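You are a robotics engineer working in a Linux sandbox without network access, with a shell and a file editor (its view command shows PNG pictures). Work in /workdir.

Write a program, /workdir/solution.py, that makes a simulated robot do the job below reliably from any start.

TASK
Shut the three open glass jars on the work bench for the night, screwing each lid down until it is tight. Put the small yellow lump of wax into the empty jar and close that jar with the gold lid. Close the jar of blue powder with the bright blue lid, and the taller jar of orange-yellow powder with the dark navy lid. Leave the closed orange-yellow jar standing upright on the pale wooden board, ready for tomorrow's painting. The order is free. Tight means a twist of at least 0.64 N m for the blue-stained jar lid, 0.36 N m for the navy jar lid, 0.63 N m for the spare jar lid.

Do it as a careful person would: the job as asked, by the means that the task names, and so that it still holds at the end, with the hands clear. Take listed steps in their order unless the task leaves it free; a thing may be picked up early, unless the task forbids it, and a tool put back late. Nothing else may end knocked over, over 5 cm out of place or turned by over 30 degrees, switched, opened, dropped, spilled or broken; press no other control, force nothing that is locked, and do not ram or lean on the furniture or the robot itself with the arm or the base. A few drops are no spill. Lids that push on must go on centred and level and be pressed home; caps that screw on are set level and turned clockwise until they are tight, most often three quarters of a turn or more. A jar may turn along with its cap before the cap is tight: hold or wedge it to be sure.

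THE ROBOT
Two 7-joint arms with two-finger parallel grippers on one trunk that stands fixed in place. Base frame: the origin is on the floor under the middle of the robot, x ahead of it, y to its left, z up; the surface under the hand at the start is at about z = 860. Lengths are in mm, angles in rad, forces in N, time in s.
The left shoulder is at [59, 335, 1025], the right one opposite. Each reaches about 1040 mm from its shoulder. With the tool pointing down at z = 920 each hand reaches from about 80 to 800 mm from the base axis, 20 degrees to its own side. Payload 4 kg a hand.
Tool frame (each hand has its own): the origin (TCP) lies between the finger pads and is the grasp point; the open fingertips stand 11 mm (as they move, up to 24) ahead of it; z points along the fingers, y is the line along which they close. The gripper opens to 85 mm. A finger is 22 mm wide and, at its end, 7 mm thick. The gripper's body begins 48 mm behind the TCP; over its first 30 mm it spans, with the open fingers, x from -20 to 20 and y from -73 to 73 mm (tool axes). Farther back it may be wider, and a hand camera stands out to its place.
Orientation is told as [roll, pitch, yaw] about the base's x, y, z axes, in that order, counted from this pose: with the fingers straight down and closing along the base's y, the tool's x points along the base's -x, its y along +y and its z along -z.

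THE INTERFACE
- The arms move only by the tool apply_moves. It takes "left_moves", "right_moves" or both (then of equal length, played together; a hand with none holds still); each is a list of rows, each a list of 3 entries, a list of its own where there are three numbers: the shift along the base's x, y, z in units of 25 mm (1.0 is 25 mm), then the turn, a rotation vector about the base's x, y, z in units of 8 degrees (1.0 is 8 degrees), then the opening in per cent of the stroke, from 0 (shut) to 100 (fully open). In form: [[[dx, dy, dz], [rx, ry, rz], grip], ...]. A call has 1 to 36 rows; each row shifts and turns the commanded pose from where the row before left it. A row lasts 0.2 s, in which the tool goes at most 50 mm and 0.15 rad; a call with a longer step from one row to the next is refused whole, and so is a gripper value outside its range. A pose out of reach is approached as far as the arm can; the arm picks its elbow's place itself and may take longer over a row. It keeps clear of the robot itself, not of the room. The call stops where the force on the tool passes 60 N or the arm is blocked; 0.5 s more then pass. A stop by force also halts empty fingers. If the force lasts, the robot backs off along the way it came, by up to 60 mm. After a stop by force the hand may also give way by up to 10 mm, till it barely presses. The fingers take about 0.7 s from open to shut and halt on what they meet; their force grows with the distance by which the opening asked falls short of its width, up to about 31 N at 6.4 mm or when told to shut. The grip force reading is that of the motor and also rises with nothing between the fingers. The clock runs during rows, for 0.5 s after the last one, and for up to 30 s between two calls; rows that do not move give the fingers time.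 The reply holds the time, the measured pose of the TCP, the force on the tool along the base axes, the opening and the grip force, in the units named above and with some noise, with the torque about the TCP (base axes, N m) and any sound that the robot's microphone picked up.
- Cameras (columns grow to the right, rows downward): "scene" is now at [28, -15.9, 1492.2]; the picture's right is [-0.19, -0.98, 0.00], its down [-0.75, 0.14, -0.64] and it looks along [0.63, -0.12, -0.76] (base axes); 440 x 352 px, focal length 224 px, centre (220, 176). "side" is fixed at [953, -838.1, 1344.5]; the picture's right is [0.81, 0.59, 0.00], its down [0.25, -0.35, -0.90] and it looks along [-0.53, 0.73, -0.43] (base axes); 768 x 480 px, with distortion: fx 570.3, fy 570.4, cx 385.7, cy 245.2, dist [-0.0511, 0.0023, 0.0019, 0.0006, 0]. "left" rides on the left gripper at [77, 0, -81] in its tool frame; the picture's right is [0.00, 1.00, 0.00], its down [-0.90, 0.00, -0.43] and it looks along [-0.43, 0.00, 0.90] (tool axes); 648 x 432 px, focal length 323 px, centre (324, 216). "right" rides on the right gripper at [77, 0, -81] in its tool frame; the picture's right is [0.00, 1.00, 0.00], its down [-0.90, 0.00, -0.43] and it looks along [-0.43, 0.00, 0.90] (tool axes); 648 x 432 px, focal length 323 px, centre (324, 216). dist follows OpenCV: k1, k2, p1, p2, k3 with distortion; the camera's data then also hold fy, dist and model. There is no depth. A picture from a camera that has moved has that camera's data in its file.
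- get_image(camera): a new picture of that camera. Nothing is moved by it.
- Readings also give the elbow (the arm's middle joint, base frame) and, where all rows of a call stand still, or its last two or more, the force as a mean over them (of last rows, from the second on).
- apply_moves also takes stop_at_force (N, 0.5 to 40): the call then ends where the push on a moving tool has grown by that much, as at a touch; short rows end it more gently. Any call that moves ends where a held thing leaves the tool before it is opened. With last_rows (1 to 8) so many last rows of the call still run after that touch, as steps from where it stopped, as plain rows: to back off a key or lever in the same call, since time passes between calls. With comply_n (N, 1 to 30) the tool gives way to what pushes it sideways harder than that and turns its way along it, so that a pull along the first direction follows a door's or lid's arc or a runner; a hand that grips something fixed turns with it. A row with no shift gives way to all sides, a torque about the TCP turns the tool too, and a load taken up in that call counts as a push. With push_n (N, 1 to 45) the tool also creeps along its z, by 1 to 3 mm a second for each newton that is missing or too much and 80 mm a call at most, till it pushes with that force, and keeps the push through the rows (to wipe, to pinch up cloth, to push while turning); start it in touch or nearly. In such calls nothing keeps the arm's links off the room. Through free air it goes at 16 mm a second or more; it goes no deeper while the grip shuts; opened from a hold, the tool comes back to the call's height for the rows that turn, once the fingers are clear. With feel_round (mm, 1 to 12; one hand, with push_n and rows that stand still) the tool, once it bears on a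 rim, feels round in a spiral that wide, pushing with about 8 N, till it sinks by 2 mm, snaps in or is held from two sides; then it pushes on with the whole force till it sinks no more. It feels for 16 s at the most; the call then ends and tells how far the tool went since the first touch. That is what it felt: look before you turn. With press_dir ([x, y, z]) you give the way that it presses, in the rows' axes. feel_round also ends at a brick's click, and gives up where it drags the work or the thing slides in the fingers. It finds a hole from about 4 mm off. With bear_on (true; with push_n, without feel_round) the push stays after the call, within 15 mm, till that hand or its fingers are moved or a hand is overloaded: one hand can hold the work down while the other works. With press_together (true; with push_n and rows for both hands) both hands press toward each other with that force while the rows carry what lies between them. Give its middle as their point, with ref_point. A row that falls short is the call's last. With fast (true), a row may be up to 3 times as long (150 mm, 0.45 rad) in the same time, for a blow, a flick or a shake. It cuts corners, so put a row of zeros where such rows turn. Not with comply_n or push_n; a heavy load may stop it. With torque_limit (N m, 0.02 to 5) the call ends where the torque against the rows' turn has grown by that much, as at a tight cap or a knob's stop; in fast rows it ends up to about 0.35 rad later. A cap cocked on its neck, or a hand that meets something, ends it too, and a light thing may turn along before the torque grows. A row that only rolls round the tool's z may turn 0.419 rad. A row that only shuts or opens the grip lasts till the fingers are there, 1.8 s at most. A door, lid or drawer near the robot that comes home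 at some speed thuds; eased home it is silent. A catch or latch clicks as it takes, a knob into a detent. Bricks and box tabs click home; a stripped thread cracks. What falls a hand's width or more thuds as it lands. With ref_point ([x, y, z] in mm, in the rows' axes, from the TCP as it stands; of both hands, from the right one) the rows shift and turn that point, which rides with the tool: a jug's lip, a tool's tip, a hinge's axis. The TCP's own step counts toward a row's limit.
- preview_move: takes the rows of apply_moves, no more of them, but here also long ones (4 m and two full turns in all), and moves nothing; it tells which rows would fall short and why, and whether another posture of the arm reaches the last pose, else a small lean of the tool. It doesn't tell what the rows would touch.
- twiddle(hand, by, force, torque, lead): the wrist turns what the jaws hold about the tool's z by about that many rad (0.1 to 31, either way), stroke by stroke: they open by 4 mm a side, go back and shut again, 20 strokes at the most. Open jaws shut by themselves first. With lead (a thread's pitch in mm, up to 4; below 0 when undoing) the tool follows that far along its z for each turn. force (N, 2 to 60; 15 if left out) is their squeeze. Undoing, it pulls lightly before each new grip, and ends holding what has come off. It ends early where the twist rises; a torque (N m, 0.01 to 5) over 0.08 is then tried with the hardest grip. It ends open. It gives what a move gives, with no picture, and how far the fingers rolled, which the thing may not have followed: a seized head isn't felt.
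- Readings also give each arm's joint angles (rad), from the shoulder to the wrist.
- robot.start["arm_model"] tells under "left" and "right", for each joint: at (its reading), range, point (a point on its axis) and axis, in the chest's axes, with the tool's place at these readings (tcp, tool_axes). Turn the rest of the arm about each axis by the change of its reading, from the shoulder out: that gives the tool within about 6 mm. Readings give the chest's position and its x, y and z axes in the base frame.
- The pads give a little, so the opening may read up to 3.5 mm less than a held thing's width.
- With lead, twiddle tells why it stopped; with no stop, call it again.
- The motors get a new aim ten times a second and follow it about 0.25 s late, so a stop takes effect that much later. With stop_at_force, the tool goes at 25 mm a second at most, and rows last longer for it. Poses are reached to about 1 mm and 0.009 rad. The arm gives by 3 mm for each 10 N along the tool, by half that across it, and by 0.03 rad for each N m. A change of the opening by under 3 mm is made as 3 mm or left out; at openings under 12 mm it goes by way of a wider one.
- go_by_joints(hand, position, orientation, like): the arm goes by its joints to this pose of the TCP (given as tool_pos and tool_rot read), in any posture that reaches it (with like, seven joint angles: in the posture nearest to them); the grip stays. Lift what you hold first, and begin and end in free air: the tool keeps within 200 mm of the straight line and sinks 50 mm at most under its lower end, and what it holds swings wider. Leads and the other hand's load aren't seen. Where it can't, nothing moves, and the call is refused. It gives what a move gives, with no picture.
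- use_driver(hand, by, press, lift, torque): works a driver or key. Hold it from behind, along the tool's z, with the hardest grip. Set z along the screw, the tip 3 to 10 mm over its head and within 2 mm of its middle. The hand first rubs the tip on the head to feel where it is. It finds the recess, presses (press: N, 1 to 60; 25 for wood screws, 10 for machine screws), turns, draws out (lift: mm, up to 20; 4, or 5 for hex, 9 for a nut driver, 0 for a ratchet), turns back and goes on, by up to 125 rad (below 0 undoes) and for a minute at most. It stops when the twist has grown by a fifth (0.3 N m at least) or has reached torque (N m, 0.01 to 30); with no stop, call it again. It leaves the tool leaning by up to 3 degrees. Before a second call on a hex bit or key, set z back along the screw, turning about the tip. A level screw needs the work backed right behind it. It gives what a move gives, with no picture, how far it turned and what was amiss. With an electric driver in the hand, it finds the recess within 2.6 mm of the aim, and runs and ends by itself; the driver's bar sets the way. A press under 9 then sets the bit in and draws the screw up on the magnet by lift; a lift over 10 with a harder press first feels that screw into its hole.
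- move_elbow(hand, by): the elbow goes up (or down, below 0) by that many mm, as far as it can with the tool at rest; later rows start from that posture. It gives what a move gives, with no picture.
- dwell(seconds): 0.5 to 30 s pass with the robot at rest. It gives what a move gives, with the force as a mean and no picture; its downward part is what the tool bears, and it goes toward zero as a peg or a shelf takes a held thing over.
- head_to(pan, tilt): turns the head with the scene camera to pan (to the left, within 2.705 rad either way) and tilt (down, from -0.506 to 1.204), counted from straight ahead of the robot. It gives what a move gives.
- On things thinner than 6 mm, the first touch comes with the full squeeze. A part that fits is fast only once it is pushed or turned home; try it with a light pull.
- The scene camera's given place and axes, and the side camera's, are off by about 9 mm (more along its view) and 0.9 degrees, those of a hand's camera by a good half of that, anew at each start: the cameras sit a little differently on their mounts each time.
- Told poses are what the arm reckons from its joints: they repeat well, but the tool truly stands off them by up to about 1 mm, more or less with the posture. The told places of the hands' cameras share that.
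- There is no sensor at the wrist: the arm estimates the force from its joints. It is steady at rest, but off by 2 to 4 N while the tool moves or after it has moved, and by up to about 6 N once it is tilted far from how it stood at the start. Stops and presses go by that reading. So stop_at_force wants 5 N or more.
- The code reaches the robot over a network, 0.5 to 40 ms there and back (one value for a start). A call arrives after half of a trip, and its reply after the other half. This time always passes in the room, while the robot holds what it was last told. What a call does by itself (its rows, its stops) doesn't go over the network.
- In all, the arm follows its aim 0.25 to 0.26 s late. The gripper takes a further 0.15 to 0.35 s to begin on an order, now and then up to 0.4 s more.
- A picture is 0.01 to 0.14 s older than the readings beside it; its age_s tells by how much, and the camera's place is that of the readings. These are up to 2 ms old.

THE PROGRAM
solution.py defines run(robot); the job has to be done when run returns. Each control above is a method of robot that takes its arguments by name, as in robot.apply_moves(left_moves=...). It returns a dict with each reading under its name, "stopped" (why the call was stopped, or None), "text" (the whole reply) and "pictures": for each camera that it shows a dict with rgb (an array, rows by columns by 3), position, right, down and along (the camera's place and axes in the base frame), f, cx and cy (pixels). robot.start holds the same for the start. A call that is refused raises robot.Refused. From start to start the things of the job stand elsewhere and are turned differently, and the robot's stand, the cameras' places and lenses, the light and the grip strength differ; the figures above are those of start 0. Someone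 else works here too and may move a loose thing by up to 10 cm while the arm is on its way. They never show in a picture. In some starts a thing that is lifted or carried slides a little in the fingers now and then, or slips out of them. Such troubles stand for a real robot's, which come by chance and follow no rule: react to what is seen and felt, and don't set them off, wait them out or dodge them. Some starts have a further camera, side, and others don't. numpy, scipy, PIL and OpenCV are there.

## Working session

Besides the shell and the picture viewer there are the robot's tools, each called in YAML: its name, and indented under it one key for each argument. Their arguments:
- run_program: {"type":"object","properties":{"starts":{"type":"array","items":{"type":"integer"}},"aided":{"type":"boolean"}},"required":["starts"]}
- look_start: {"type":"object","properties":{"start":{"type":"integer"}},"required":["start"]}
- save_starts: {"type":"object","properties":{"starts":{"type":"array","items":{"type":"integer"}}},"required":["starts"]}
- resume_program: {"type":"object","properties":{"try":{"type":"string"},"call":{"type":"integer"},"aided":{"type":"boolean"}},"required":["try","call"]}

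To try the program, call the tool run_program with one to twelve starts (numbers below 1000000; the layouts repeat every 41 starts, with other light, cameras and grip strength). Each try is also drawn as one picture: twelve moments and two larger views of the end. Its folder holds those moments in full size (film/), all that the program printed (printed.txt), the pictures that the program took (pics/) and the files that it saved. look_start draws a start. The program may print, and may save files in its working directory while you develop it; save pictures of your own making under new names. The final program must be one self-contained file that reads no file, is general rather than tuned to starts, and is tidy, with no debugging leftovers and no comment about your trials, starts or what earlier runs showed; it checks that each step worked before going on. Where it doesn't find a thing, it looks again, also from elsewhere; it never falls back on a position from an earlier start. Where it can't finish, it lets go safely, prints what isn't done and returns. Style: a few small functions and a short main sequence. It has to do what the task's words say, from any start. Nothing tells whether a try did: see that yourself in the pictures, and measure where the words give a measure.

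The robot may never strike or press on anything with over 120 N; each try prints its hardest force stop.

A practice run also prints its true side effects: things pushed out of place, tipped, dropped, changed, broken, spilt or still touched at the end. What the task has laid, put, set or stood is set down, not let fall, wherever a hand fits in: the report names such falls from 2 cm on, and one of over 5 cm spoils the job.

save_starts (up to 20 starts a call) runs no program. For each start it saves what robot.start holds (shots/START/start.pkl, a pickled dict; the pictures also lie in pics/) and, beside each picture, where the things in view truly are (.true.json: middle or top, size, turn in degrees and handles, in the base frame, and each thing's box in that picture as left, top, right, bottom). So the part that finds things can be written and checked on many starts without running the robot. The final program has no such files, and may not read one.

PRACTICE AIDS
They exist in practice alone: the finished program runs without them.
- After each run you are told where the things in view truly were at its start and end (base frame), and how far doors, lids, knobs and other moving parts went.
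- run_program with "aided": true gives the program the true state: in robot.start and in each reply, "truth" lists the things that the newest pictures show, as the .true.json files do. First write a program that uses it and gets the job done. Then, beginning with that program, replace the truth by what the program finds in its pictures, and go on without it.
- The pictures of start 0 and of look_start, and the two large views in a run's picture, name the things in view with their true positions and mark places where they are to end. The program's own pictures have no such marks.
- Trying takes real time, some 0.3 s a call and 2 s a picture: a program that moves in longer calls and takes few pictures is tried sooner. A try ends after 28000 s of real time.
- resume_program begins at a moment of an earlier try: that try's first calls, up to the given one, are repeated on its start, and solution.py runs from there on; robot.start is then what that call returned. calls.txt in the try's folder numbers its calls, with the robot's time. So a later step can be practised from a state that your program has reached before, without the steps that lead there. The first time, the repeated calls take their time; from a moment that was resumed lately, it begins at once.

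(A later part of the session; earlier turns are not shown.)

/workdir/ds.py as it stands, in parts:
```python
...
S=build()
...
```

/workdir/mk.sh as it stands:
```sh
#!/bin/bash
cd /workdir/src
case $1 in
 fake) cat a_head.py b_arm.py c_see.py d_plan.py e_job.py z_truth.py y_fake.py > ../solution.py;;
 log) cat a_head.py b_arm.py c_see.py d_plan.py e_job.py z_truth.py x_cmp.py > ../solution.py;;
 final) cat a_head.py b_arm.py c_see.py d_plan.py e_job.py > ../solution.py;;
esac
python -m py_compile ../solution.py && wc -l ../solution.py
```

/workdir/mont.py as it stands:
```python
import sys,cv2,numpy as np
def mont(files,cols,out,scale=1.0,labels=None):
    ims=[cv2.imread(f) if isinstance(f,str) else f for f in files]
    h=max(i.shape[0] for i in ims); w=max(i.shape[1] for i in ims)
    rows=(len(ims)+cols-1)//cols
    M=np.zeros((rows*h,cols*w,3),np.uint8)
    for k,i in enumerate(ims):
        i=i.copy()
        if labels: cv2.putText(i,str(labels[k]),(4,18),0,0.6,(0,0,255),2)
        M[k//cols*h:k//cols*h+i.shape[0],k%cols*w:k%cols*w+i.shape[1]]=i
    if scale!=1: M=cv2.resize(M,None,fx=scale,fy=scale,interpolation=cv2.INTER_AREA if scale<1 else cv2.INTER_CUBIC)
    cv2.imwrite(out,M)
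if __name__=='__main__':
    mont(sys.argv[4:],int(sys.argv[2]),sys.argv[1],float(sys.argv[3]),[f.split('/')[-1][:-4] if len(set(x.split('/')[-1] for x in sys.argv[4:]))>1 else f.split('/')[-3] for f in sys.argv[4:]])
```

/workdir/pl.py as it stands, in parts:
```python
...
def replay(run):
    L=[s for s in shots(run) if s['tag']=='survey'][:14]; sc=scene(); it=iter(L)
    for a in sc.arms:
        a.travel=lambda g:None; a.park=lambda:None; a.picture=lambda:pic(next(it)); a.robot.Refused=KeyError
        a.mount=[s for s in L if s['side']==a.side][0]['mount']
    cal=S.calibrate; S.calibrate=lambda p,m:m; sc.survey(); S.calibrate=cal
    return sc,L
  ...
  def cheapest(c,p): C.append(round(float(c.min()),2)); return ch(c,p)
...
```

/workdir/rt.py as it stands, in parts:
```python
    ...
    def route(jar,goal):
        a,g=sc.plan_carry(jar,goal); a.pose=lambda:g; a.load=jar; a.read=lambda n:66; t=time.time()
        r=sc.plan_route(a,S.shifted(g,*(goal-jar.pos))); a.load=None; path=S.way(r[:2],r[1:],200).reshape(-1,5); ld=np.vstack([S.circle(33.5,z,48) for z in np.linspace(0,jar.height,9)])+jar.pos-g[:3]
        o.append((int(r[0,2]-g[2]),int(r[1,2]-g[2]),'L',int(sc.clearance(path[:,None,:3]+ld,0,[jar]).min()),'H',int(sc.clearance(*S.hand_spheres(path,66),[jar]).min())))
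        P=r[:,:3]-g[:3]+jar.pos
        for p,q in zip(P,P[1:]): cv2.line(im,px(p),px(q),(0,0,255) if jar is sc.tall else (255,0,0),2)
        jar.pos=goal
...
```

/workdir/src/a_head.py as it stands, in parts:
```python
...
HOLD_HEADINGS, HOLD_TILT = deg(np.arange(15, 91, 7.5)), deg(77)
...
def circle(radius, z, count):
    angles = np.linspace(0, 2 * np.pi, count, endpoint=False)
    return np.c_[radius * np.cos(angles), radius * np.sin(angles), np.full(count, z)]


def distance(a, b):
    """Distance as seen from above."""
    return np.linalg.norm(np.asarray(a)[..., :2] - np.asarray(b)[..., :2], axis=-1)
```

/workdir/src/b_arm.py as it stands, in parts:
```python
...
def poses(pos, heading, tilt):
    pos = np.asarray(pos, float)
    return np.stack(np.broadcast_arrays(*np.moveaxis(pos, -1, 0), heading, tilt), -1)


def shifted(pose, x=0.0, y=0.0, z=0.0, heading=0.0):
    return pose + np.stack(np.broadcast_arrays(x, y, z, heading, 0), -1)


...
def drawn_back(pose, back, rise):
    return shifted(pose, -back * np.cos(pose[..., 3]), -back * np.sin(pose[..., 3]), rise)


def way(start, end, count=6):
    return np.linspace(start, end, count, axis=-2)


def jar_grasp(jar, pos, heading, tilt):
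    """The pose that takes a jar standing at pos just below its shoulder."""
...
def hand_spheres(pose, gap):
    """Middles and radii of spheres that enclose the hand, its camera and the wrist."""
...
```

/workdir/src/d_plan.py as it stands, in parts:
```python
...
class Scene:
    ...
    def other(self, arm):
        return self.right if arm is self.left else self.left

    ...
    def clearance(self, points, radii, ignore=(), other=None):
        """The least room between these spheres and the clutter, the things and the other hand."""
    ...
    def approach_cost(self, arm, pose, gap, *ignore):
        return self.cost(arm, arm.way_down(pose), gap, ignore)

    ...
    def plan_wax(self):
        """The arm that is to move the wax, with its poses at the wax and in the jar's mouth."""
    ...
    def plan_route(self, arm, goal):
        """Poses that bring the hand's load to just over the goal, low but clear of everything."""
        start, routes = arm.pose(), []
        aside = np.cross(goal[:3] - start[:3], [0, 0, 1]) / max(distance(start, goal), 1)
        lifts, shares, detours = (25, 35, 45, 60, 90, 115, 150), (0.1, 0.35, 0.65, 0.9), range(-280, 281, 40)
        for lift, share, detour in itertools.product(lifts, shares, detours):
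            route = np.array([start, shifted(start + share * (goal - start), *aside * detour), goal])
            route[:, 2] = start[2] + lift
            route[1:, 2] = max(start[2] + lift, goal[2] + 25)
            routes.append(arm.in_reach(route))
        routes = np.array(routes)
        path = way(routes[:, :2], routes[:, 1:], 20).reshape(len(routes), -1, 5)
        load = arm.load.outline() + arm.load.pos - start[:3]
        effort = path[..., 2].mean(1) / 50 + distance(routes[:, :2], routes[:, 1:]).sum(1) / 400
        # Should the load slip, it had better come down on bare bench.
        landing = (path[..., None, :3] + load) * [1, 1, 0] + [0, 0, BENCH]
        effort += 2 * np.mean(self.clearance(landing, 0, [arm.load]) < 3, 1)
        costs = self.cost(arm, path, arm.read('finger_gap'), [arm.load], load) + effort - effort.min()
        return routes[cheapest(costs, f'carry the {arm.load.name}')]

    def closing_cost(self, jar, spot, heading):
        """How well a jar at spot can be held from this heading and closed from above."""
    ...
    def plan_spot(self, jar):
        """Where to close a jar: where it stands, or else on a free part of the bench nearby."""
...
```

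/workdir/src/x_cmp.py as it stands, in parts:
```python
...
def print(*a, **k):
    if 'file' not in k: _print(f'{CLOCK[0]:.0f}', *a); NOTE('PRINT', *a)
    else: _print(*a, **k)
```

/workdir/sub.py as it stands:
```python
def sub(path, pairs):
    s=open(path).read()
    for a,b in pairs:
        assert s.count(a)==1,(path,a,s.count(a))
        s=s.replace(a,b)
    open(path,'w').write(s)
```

```bash
cd /workdir; cat src/c_see.py; cat rt.py; cat ck.py
```

```text
# ---------------------------------------------------------------- seeing

class Camera:
    def __init__(self, picture, mount):
        told = np.array([picture['right'], picture['down'], picture['along']]).T
        lens = np.array([[picture['f'], 0, picture['cx'] - 0.5], [0, picture['f'], picture['cy'] - 0.5], [0, 0, 1]])
        self.focal = picture['f']
        self.place = picture['position'] + told @ mount[:3]
        self.matrix = lens @ (told @ Rotation.from_rotvec(mount[3:]).as_matrix()).T

    def project(self, points):
        seen = (points - self.place) @ self.matrix.T
        return seen[..., :2] / seen[..., 2:]

    def cast(self, pixels, z):
        rays = np.c_[pixels, np.ones(len(pixels))] @ np.linalg.inv(self.matrix).T
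        return self.place + rays * (z - self.place[2]) / rays[:, 2:]

    def flatten(self, image, corner, size, cell, z):
        """The image as it lies on the level plane at z, indexed by y and x."""
        plane = np.c_[[cell, 0, 0], [0, cell, 0], np.r_[corner, z] - self.place]
        shape = tuple(int(length / cell) for length in size)
        flat = cv2.warpPerspective(image, self.matrix @ plane, shape, flags=cv2.INTER_LINEAR | cv2.WARP_INVERSE_MAP)
        depth = self.matrix[2] @ plane
        flat[np.add.outer(depth[1] * np.arange(shape[1]), depth[0] * np.arange(shape[0])) + depth[2] < 20] = 0
        return flat


class View(Camera):
    """A hand camera's picture, with the bench taken as white."""

    def __init__(self, picture, mount):
        super().__init__(picture, mount)
        rgb = cv2.GaussianBlur(picture['rgb'].astype('f4'), (0, 0), 0.8)
        sample = rgb[::4, ::4].reshape(-1, 3)
        rgb /= np.median(sample[sample.min(1) > 0.75 * np.percentile(sample.min(1), 90)], 0)
        self.rgb, self.hsv = rgb, cv2.cvtColor(rgb, cv2.COLOR_RGB2HSV)
        self.shade = np.log(rgb.mean(2) + 0.1)
        self.bench = bare_bench(rgb, self.shade)
        down, across = (np.indices(self.shade.shape).T - [picture['cy'], picture['cx']]).T / self.focal
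        self.past_fingers = ((down < 0.16) | (np.abs(across) < 0.32)).astype('f4')

    def shows(self, colour):
        return cv2.inRange(self.hsv, *colour).astype('f4') / 255


def bare_bench(rgb, shade):
    """The largest pale, even stretch of a picture, with its specks."""
    smooth = cv2.GaussianBlur(shade, (0, 0), 1)
    slope = np.hypot(*np.gradient(smooth))
    pale = ((rgb.min(2) > 0.45) & (np.ptp(rgb, axis=2) < 0.16) & (slope < 0.018)).astype('u1')
    pale = cv2.morphologyEx(pale, cv2.MORPH_OPEN, np.ones((5, 5)))
    _, labels, stats, _ = cv2.connectedComponentsWithStats(pale, connectivity=4)
    rest = labels != 1 + np.argmax(np.r_[stats[1:, 4], 0])
    _, labels, stats, _ = cv2.connectedComponentsWithStats(rest.astype('u1'))
    return (~rest | (stats[labels, 4] < 60)).astype('u1')


def match_specks(views, cell=1.25, half=14, reach=18):
    """Pixels in which two views show the same speck of the bench."""
    flats = []
    for view in views:
        specks = view.shade - cv2.GaussianBlur(view.shade, (0, 0), 4)
        bare = view.flatten(view.bench, MAP_CORNER, MAP_SIZE, cell, BENCH)
        bare = cv2.erode(bare, np.ones((2 * (half + reach) + 1,) * 2), borderValue=0)
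        flats.append((view.flatten(specks, MAP_CORNER, MAP_SIZE, cell, BENCH), bare))
    for i, j in itertools.combinations(range(len(views)), 2):
        shared = flats[i][1] & flats[j][1]
        corners = cv2.goodFeaturesToTrack(np.tanh(20 * flats[i][0]), 120, 0.01, 14, mask=shared, blockSize=7)
        found = []
        for corner in [] if corners is None else corners[:, 0]:
            patch = cv2.getRectSubPix(flats[i][0], (2 * half + 1,) * 2, corner)
            area = cv2.getRectSubPix(flats[j][0], (2 * (half + reach) + 1,) * 2, corner)
            fit, place = peak(cv2.matchTemplate(area, patch, cv2.TM_CCOEFF_NORMED))
            if fit > 0.6:
                found.append([corner, corner + place - reach])
        if found:
            points = np.insert(MAP_CORNER + cell * np.array(found), 2, BENCH, axis=2)
            yield i, j, views[i].project(points[:, 0]), views[j].project(points[:, 1])


def peak(score):
    """The highest value of a map and its column and row, to a fraction of a cell."""
    _, best, _, place = cv2.minMaxLoc(score)
    near = cv2.getRectSubPix(score, (3, 3), place)
    lines = np.array([near[1], near[:, 1]])
    return best, place + (lines[:, 2] - lines[:, 0]) / (2 * (2 * best - lines[:, 0] - lines[:, 2]) + 1e-9)


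def calibrate(pictures, mount):
    """Finds how a camera sits on its hand: the bench's specks must agree from all sides."""
    scale = np.array([1, 1, 1, 0.002, 0.002, 0.002])

    def misfit(guess):
        cameras = [Camera(picture, guess * scale) for picture in pictures]
        gaps = [(cameras[i].cast(a, BENCH) - cameras[j].cast(b, BENCH))[:, :2].ravel() for i, j, a, b in matches]
        return np.concatenate(gaps + [guess / 20])

    for slack in (3, 0.7):
        matches = list(match_specks([View(picture, mount) for picture in pictures]))
        mount = scale * least_squares(misfit, mount / scale, loss='cauchy', f_scale=slack).x
    return mount


def carve(views):
    """Heights above the bench that nothing exceeds, since the bench was seen past them."""
    solid, heights = True, 0
    for z in np.arange(0, 280, MAP_CELL[2]):
        solid &= ~np.any([view.flatten(view.bench, MAP_CORNER, MAP_SIZE, MAP_CELL[0], BENCH + z) for view in views], 0)
        heights = heights + MAP_CELL[2] * solid
    beyond_edge = np.maximum.accumulate(heights == 0, axis=1)
    return (heights * beyond_edge).T, beyond_edge.T


def seen_from_all(views, flats, area, z):
    """The mean of the views' flattened images, each place counted only in the views that show it."""
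    shown = [view.flatten(view.past_fingers, *area, z) for view in views]
    return sum(map(np.multiply, flats, shown)) / np.maximum(sum(shown), min(len(views), 2))


def offsets(radius, cell):
    steps = cell * np.arange(-int(radius / cell) - 1, int(radius / cell) + 2)
    return steps + 1j * steps[:, None]


def colour_share(views, area, colour, z, inner, outer):
    """For each place: how much of a level ring about it has the colour."""
    flat = seen_from_all(views, [view.flatten(view.shows(colour), *area, z) for view in views], area, z)
    span = np.abs(offsets(outer, area[2]))
    ring = (inner <= span) & (span < outer)
    return cv2.filter2D(flat, -1, ring / ring.sum())


def circle_score(views, area, z, radius):
    """For each place: how well edges run along a level circle about it."""
    cell, edges = area[2], []
    for view in views:
        pixel = np.linalg.norm(view.place - np.r_[area[0] + area[1] / 2, z]) / view.focal
        dy, dx = np.gradient(view.flatten(view.shade, *area, z), cell / max(pixel, cell))
        edges.append((dx + 1j * dy) ** 2 / (dx ** 2 + dy ** 2 + 0.02 ** 2))
    flat, span = seen_from_all(views, edges, area, z), offsets(radius + 3, cell)
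    ring = np.exp(-((np.abs(span) - radius) / max(0.7, cell)) ** 2)
    ring = ring / ring.sum() * np.exp(2j * np.angle(span))
    return cv2.filter2D(flat.real.astype('f4'), -1, ring.real) + cv2.filter2D(flat.imag.astype('f4'), -1, ring.imag)


def likeness(thing, views, area, foot):
    """For each place of the area (corner, size, cell): how well the thing fits there, from 0 to 1."""
    if not isinstance(thing, Jar):
        z, edge = foot + thing.height / 2, thing.radius
        fit = (colour_share(views, area, thing.colour, z, 0, edge)
               - colour_share(views, area, thing.colour, z, edge, edge + 6 + edge ** 2 / 150))
        # A small lump is told from a spot on something larger by lying on its own.
        return fit * colour_share(views, area, COLOURLESS, z, 11, 20) ** 2 if edge < 10 else fit
    top = foot + thing.height
    if thing.capped:
        return likeness(thing.lid, views, area, top - 7)
    neck = thing.lid.radius - 3.7
    rims = [circle_score(views, area, top - 1, neck), circle_score(views, area, top - 14.5, neck - 3.7)]
    inside = colour_share(views, area, thing.colour, foot + thing.filled, 0, 22)
    return np.sqrt(np.maximum(rims[0], 0) * np.maximum(rims[1], 0)) * (0.5 + np.minimum(2 * inside, 1))


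def locate(thing, views, middle, reach, cell, others=()):
    """The best place for the thing within reach of the middle, and how well it fits there."""
    half = np.add(reach, thing.radius + 60) * np.ones(2)
    area = middle[:2] - half, 2 * half, cell
    score = likeness(thing, views, area, middle[2])
    places = area[0] + cell * np.stack(np.indices(score.shape)[::-1], -1)
    allowed = (np.abs(places - middle[:2]) <= reach).all(-1)
    for other in others:
        allowed &= distance(places, other.pos) > 0.8 * (thing.radius + other.radius)
    if thing.pos is not None:
        score = score * np.where(distance(places, thing.pos) < 5, 1, 0.85)
    best, place = peak(np.where(allowed, score, 0).astype('f4'))
    return np.r_[area[0] + cell * place, middle[2]], best


def edge_offsets(image, pixels, outward, reach):
    """How far outward of each pixel the image drops most, and whether it drops clearly."""
    steps = np.arange(-reach, reach + 1)
    rays = (pixels[:, None] + steps[:, None] * outward[:, None]).astype('f4')
    drop = cv2.filter2D(cv2.remap(image, rays, None, cv2.INTER_LINEAR), -1,
                        np.array([[1, 2, 1, 0, -1, -2, -1]]) / 4, borderType=cv2.BORDER_REPLICATE)
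    near = np.abs(steps - steps[drop.argmax(1), None]) < 3
    crest = near * np.maximum(drop - 0.7 * drop.max(1, keepdims=True), 1e-6)
    return crest @ steps / crest.sum(1), drop.max(1) > 0.2


def lid_outline(lid, view, guess):
    """From a close view: the middle of a lid's lower edge, its lean, and how much of its outline fits."""
    profile = (0.3, 0.1), (0.3, 7.5), (1.1, 9.3), (2.8, 9.9)
    shape = np.vstack([circle(lid.radius - inset, z, 180) for inset, z in profile])
    outward = circle(1, 0, 60)[:, :2]
    own = np.median(cv2.getRectSubPix(view.rgb, (30, 30), view.project(guess + [0, 0, lid.height])), (0, 1))
    tint = np.clip(view.rgb @ (own - own.mean()) / (3 * own.var() + 1e-3), 0, 1).astype('f4')

    def outline(fit):
        pixels = view.project(guess + fit[:3] + Rotation.from_rotvec([*deg(fit[3:]), 0]).apply(shape))
        return pixels[np.argmax(pixels @ outward.T, 0)]

    def misfit(fit):
        return np.r_[clear * (((outline(fit) - edge) * outward).sum(1) - offset), 0.07 * fit]

    fit = np.zeros(5)
    for reach, loss in ((40, 'soft_l1'), (15, 'cauchy'), (8, 'cauchy')):
        edge = outline(fit)
        offset, clear = edge_offsets(tint, edge, outward, reach)
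        fit = least_squares(misfit, fit, loss=loss, f_scale=1.5).x
    return guess + fit[:3], deg(fit[3:]), np.mean(clear & (np.abs(misfit(fit)[:len(outward)]) < 2.5))


# draws the planned carrying routes on the map
from pl import *
ims=[]
for run in sys.argv[1:]:
    sc,L=replay(run); H=(sc.room<0).sum(2)*8
    im=cv2.cvtColor(np.where(H==0,255,np.clip(190-H,0,255)).astype('u1'),cv2.COLOR_GRAY2BGR)[:230,40:330]; im=cv2.resize(im,None,fx=2,fy=2,interpolation=0)
    px=lambda p:(int((p[1]+800-160)/2),int((p[0]-100)/2))
    for t in sc.loose: cv2.circle(im,px(t.pos),int(t.radius/2),(0,160,0),1)
    o=[]
    def route(jar,goal):
        a,g=sc.plan_carry(jar,goal); a.pose=lambda:g; a.load=jar; a.read=lambda n:66; t=time.time()
        r=sc.plan_route(a,S.shifted(g,*(goal-jar.pos))); a.load=None; path=S.way(r[:2],r[1:],200).reshape(-1,5); ld=np.vstack([S.circle(33.5,z,48) for z in np.linspace(0,jar.height,9)])+jar.pos-g[:3]
        o.append((int(r[0,2]-g[2]),int(r[1,2]-g[2]),'L',int(sc.clearance(path[:,None,:3]+ld,0,[jar]).min()),'H',int(sc.clearance(*S.hand_spheres(path,66),[jar]).min())))
        P=r[:,:3]-g[:3]+jar.pos
        for p,q in zip(P,P[1:]): cv2.line(im,px(p),px(q),(0,0,255) if jar is sc.tall else (255,0,0),2)
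        jar.pos=goal
    for jar in (sc.tall,sc.empty,sc.blue):
        home=jar.pos; spot=sc.plan_spot(jar)
        if S.distance(spot,home)>5: route(jar,spot)
        if jar is sc.empty: sc.loose.remove(sc.wax)
        sc.loose.remove(jar.lid); jar.capped=True
        if jar is sc.tall: home=sc.board.pos+[0,0,18]
        if S.distance(jar.pos,home)>20: route(jar,home)
    print(run,' | '.join(' '.join(map(str,x)) for x in o)); ims.append(im[::-1,::-1].copy())
mont(ims,3,'v/a.png',1)
# sheet of the check pictures of unaided tries
import sys,glob,os,cv2,numpy as np
from mont import mont
ims=[];lab=[]
for run in sys.argv[1:]:
    F=sorted(f for f in glob.glob(run+'/pics/*.png') if not os.path.basename(f).startswith('000_'))
    C=[l.split() for l in open(run+'/calls.txt')]; k=0; n=0; sel=[]; last=None
    for i,c in enumerate(C):
        if c[3]=='get_image':
            wax=last=='go_by_joints' and 7<=n<12 and C[i-2][3]!='x' and C[i+1][3]=='go_by_joints' if i+1<len(C) else False
            if n>=11 and last=='apply_moves' and C[i+1][3]=='apply_moves' and 'go_by_joints' in (C[i+2][3],C[i+3][3]) or (last=='go_by_joints' and n>=8): sel.append((k,c[1],n))
            k+=1; n=0
        elif c[3]=='apply_moves': n+=1
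        last=c[3]
    sel=sel[:5]+[(k-1,'end',0)]
    print(run,sel)
    for j in range(6):
        if j<len(sel): ims.append(cv2.imread(F[sel[j][0]])); lab.append(f'{run[10:]} {sel[j][1]}')
        else: ims.append(np.zeros((432,648,3),'u1')); lab.append('')
mont(ims,6,'v/a.png',0.5,lab)
```

```bash
cd /workdir; python - <<'E'
from sub import sub
sub('src/d_plan.py',[("""        for lift, share, detour in itertools.product(lifts, shares, detours):
""","""        for lift, share, detour, climb in itertools.product(lifts, shares, detours, (1, 2)):
"""),("""            route[1:, 2] = max(start[2] + lift, goal[2] + 25)
""","""            route[climb:, 2] = max(start[2] + lift, goal[2] + 25)
""")])
E
./mk.sh final; awk 'length>120' src/[a-e]_*.py; cat pl.py | head -40; ls runs | tail -30
```

```text
1019 ../solution.py
# offline planning check on the survey pictures of a run
from ds import *
def replay(run):
    L=[s for s in shots(run) if s['tag']=='survey'][:14]; sc=scene(); it=iter(L)
    for a in sc.arms:
        a.travel=lambda g:None; a.park=lambda:None; a.picture=lambda:pic(next(it)); a.robot.Refused=KeyError
        a.mount=[s for s in L if s['side']==a.side][0]['mount']
    cal=S.calibrate; S.calibrate=lambda p,m:m; sc.survey(); S.calibrate=cal
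    return sc,L
f=lambda p:np.r_[p[:3],np.degrees(p[3:])].round().astype(int).tolist()
if __name__=='__main__':
  C=[]; ch=S.cheapest
  def cheapest(c,p): C.append(round(float(c.min()),2)); return ch(c,p)
  S.cheapest=cheapest
  for run in sys.argv[1:]:
    sc,L=replay(run); print(run)
    for jar in (sc.tall,sc.empty,sc.blue):
      try:
        C.clear(); t=time.time(); home=jar.pos; spot=sc.plan_spot(jar); o=f'  {jar.name[:6]} {f(home)[:2]}->{f(spot)[:2]}'
        if S.distance(spot,home)>5: a,g=sc.plan_carry(jar,spot); o+=f' {a.side[0]}{f(g)[3:]}'; jar.pos=spot
        if jar is sc.empty: a,p,d=sc.plan_wax(); o+=f' wax {a.side[0]}{f(p)} {f(d)[3]}'; a.pose=lambda:p; a.load=sc.wax; a.read=lambda n:15; r=sc.plan_route(a,S.drawn_back(d,60,60)); a.load=None; sc.wax.pos=jar.pos; va,v=sc.plan_view(sc.wax); o+=f' see {va.side[0]}{f(v)[2:]}'; sc.loose.remove(sc.wax)
        h=S.HOLD_HEADINGS[cheapest(sc.closing_cost(jar,jar.pos,S.HOLD_HEADINGS),'hold')]; o+=f' hold {np.degrees(h):.0f}'
        picks=S.poses(jar.lid.pos+[0,0,19.5],S.HEADINGS,0); pk=picks[cheapest(sc.approach_cost(sc.left,picks,85,jar.lid)+0.2*abs(S.HEADINGS-h),'lid')]
        l,r=sc.arms; l.pose=lambda:pk; l.load=jar.lid; l.read=lambda n:61; r.load=jar; r.pose=lambda:S.jar_grasp(jar,jar.pos,h,S.HOLD_TILT)
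        rt=sc.plan_route(l,S.poses(jar.pos+[0,0,jar.height-4.7+19.5],h,0)); o+=f' lid lift {rt[0,2]-pk[2]:.0f}'; l.load=r.load=None
        sc.loose.remove(jar.lid); jar.capped=True
        if jar is sc.tall: va,v=sc.plan_view(sc.board); o+=' '+va.side[0]; home=sc.board.pos+[0,0,18]; a,g=sc.plan_carry(jar,home); o+=f' board {f(v)} {a.side[0]}{f(g)[3:]}'
        jar.pos=home; print('  ',jar.name[:5],C,o[o.index(' lid lift'):][:13],'<<<' if max(C)>4 else '')
      except S.Failed as e: print(o,'FAIL',e,C)
030_start36
030_start37
030_start38
030_start39
030_start40
031_start36
032_start36
033_start10
033_start19
033_start34
033_start36
033_start39
033_start40
034_start206
034_start209
034_start212
034_start217
034_start220
034_start223
034_start226
034_start229
034_start232
034_start235
034_start241
034_start243
035_start235
036_start209
037_start235
038_start209
039_start235
```

```bash
cd /workdir; sed -i "s/\[:14\]/[:16]/" pl.py; cat > rt2.py <<'E'
from pl import *
for run in sys.argv[1:]:
    sc,L=replay(run); o=[]
    def rep(name,a,start,goal,gap):
        t=time.time(); r=sc.plan_route(a,goal); t=time.time()-t
        pts=np.array([*r,S.shifted(goal,z=20)])
        path=S.way(pts[:-1],pts[1:],100).reshape(-1,5); th=a.load
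        ld=np.vstack([S.circle(th.radius,z,48) for z in np.linspace(0,th.height,5)])+th.pos-start[:3]
        o.append(f"{name} z{[int(x) for x in r[:,2]-start[2]]} d{[int(x) for x in S.distance(r[:2],r[1:])]} L{int(sc.clearance(path[:,None,:3]+ld,0,[th]).min())} H{int(sc.clearance(*S.hand_spheres(path,gap),[th],sc.other(a)).min())} {t:.1f}s")
    for jar in (sc.tall,sc.empty,sc.blue):
        home=jar.pos; spot=sc.plan_spot(jar); jar.pos=spot
        if jar is sc.empty:
            a,p,d=sc.plan_wax(); a.pose=lambda:p; a.load=sc.wax; a.read=lambda n:15; rep('wax',a,p,S.drawn_back(d,60,60),15); a.load=None; sc.loose.remove(sc.wax)
        h=S.HOLD_HEADINGS[S.cheapest(sc.closing_cost(jar,jar.pos,S.HOLD_HEADINGS),'hold')]
        picks=S.poses(jar.lid.pos+[0,0,19.5],S.HEADINGS,0); pk=picks[S.cheapest(sc.approach_cost(sc.left,picks,85,jar.lid)+0.2*abs(S.HEADINGS-h),'lid')]
        l,r=sc.arms; l.pose=lambda:pk; l.load=jar.lid; l.read=lambda n:61; r.load=jar; r.pose=lambda:S.jar_grasp(jar,jar.pos,h,S.HOLD_TILT)
        rep(jar.lid.name[:4],l,pk,S.poses(jar.pos+[0,0,jar.height-4.7+19.5],h,0),61); l.load=r.load=None
        sc.loose.remove(jar.lid); jar.capped=True
        if jar is sc.tall: home=sc.board.pos+[0,0,18]
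        jar.pos=home
    print(run[9:],' | '.join(o))
E
python rt2.py runs/034_start{206,209,212,217,220,223,226,229}
```

```text
start206 navy z[25, 136, 136] d[149, 204] L15 H17 1.8s | wax z[25, 25, 133] d[55, 350] L21 H31 1.7s | gold z[25, 106, 106] d[23, 207] L15 H17 1.6s | brig z[25, 106, 106] d[49, 269] L15 H17 1.5s
start209 navy z[25, 136, 136] d[44, 189] L15 H17 1.8s | wax z[25, 25, 133] d[38, 350] L45 H59 1.7s | gold z[25, 106, 106] d[24, 218] L15 H17 1.6s | brig z[25, 106, 106] d[14, 133] L15 H17 1.5s
start212 navy z[25, 136, 136] d[159, 152] L15 H17 1.7s | wax z[25, 25, 133] d[37, 338] L28 H36 1.6s | gold z[25, 106, 106] d[16, 151] L15 H17 1.5s | brig z[25, 106, 106] d[16, 149] L15 H17 1.5s
start217 navy z[25, 136, 136] d[44, 170] L15 H17 1.9s | wax z[25, 25, 133] d[22, 203] L41 H49 1.8s | gold z[25, 106, 106] d[13, 118] L15 H17 1.8s | brig z[25, 106, 106] d[15, 137] L15 H17 1.6s
start220 navy z[90, 136, 136] d[161, 93] L15 H16 1.9s | wax z[25, 25, 133] d[136, 170] L25 H28 1.7s | gold z[25, 106, 106] d[15, 140] L15 H17 1.7s | brig z[25, 106, 106] d[13, 117] L15 H17 1.6s
start223 navy z[25, 136, 136] d[115, 214] L15 H14 2.1s | wax z[25, 25, 133] d[168, 312] L41 H37 2.0s | gold z[25, 106, 106] d[16, 149] L15 H17 1.8s | brig z[25, 106, 106] d[19, 173] L15 H17 1.7s
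start226 navy z[25, 136, 136] d[110, 169] L15 H16 2.1s | wax z[25, 25, 133] d[147, 274] L45 H32 2.1s | gold z[25, 106, 106] d[20, 188] L15 H17 1.8s | brig z[25, 106, 106] d[16, 145] L15 H17 1.8s
start229 navy z[25, 136, 136] d[19, 175] L15 H17 1.8s | wax z[25, 25, 133] d[139, 259] L45 H43 1.7s | gold z[25, 106, 106] d[21, 189] L15 H17 1.6s | brig z[25, 106, 106] d[14, 130] L15 H17 1.6s
```

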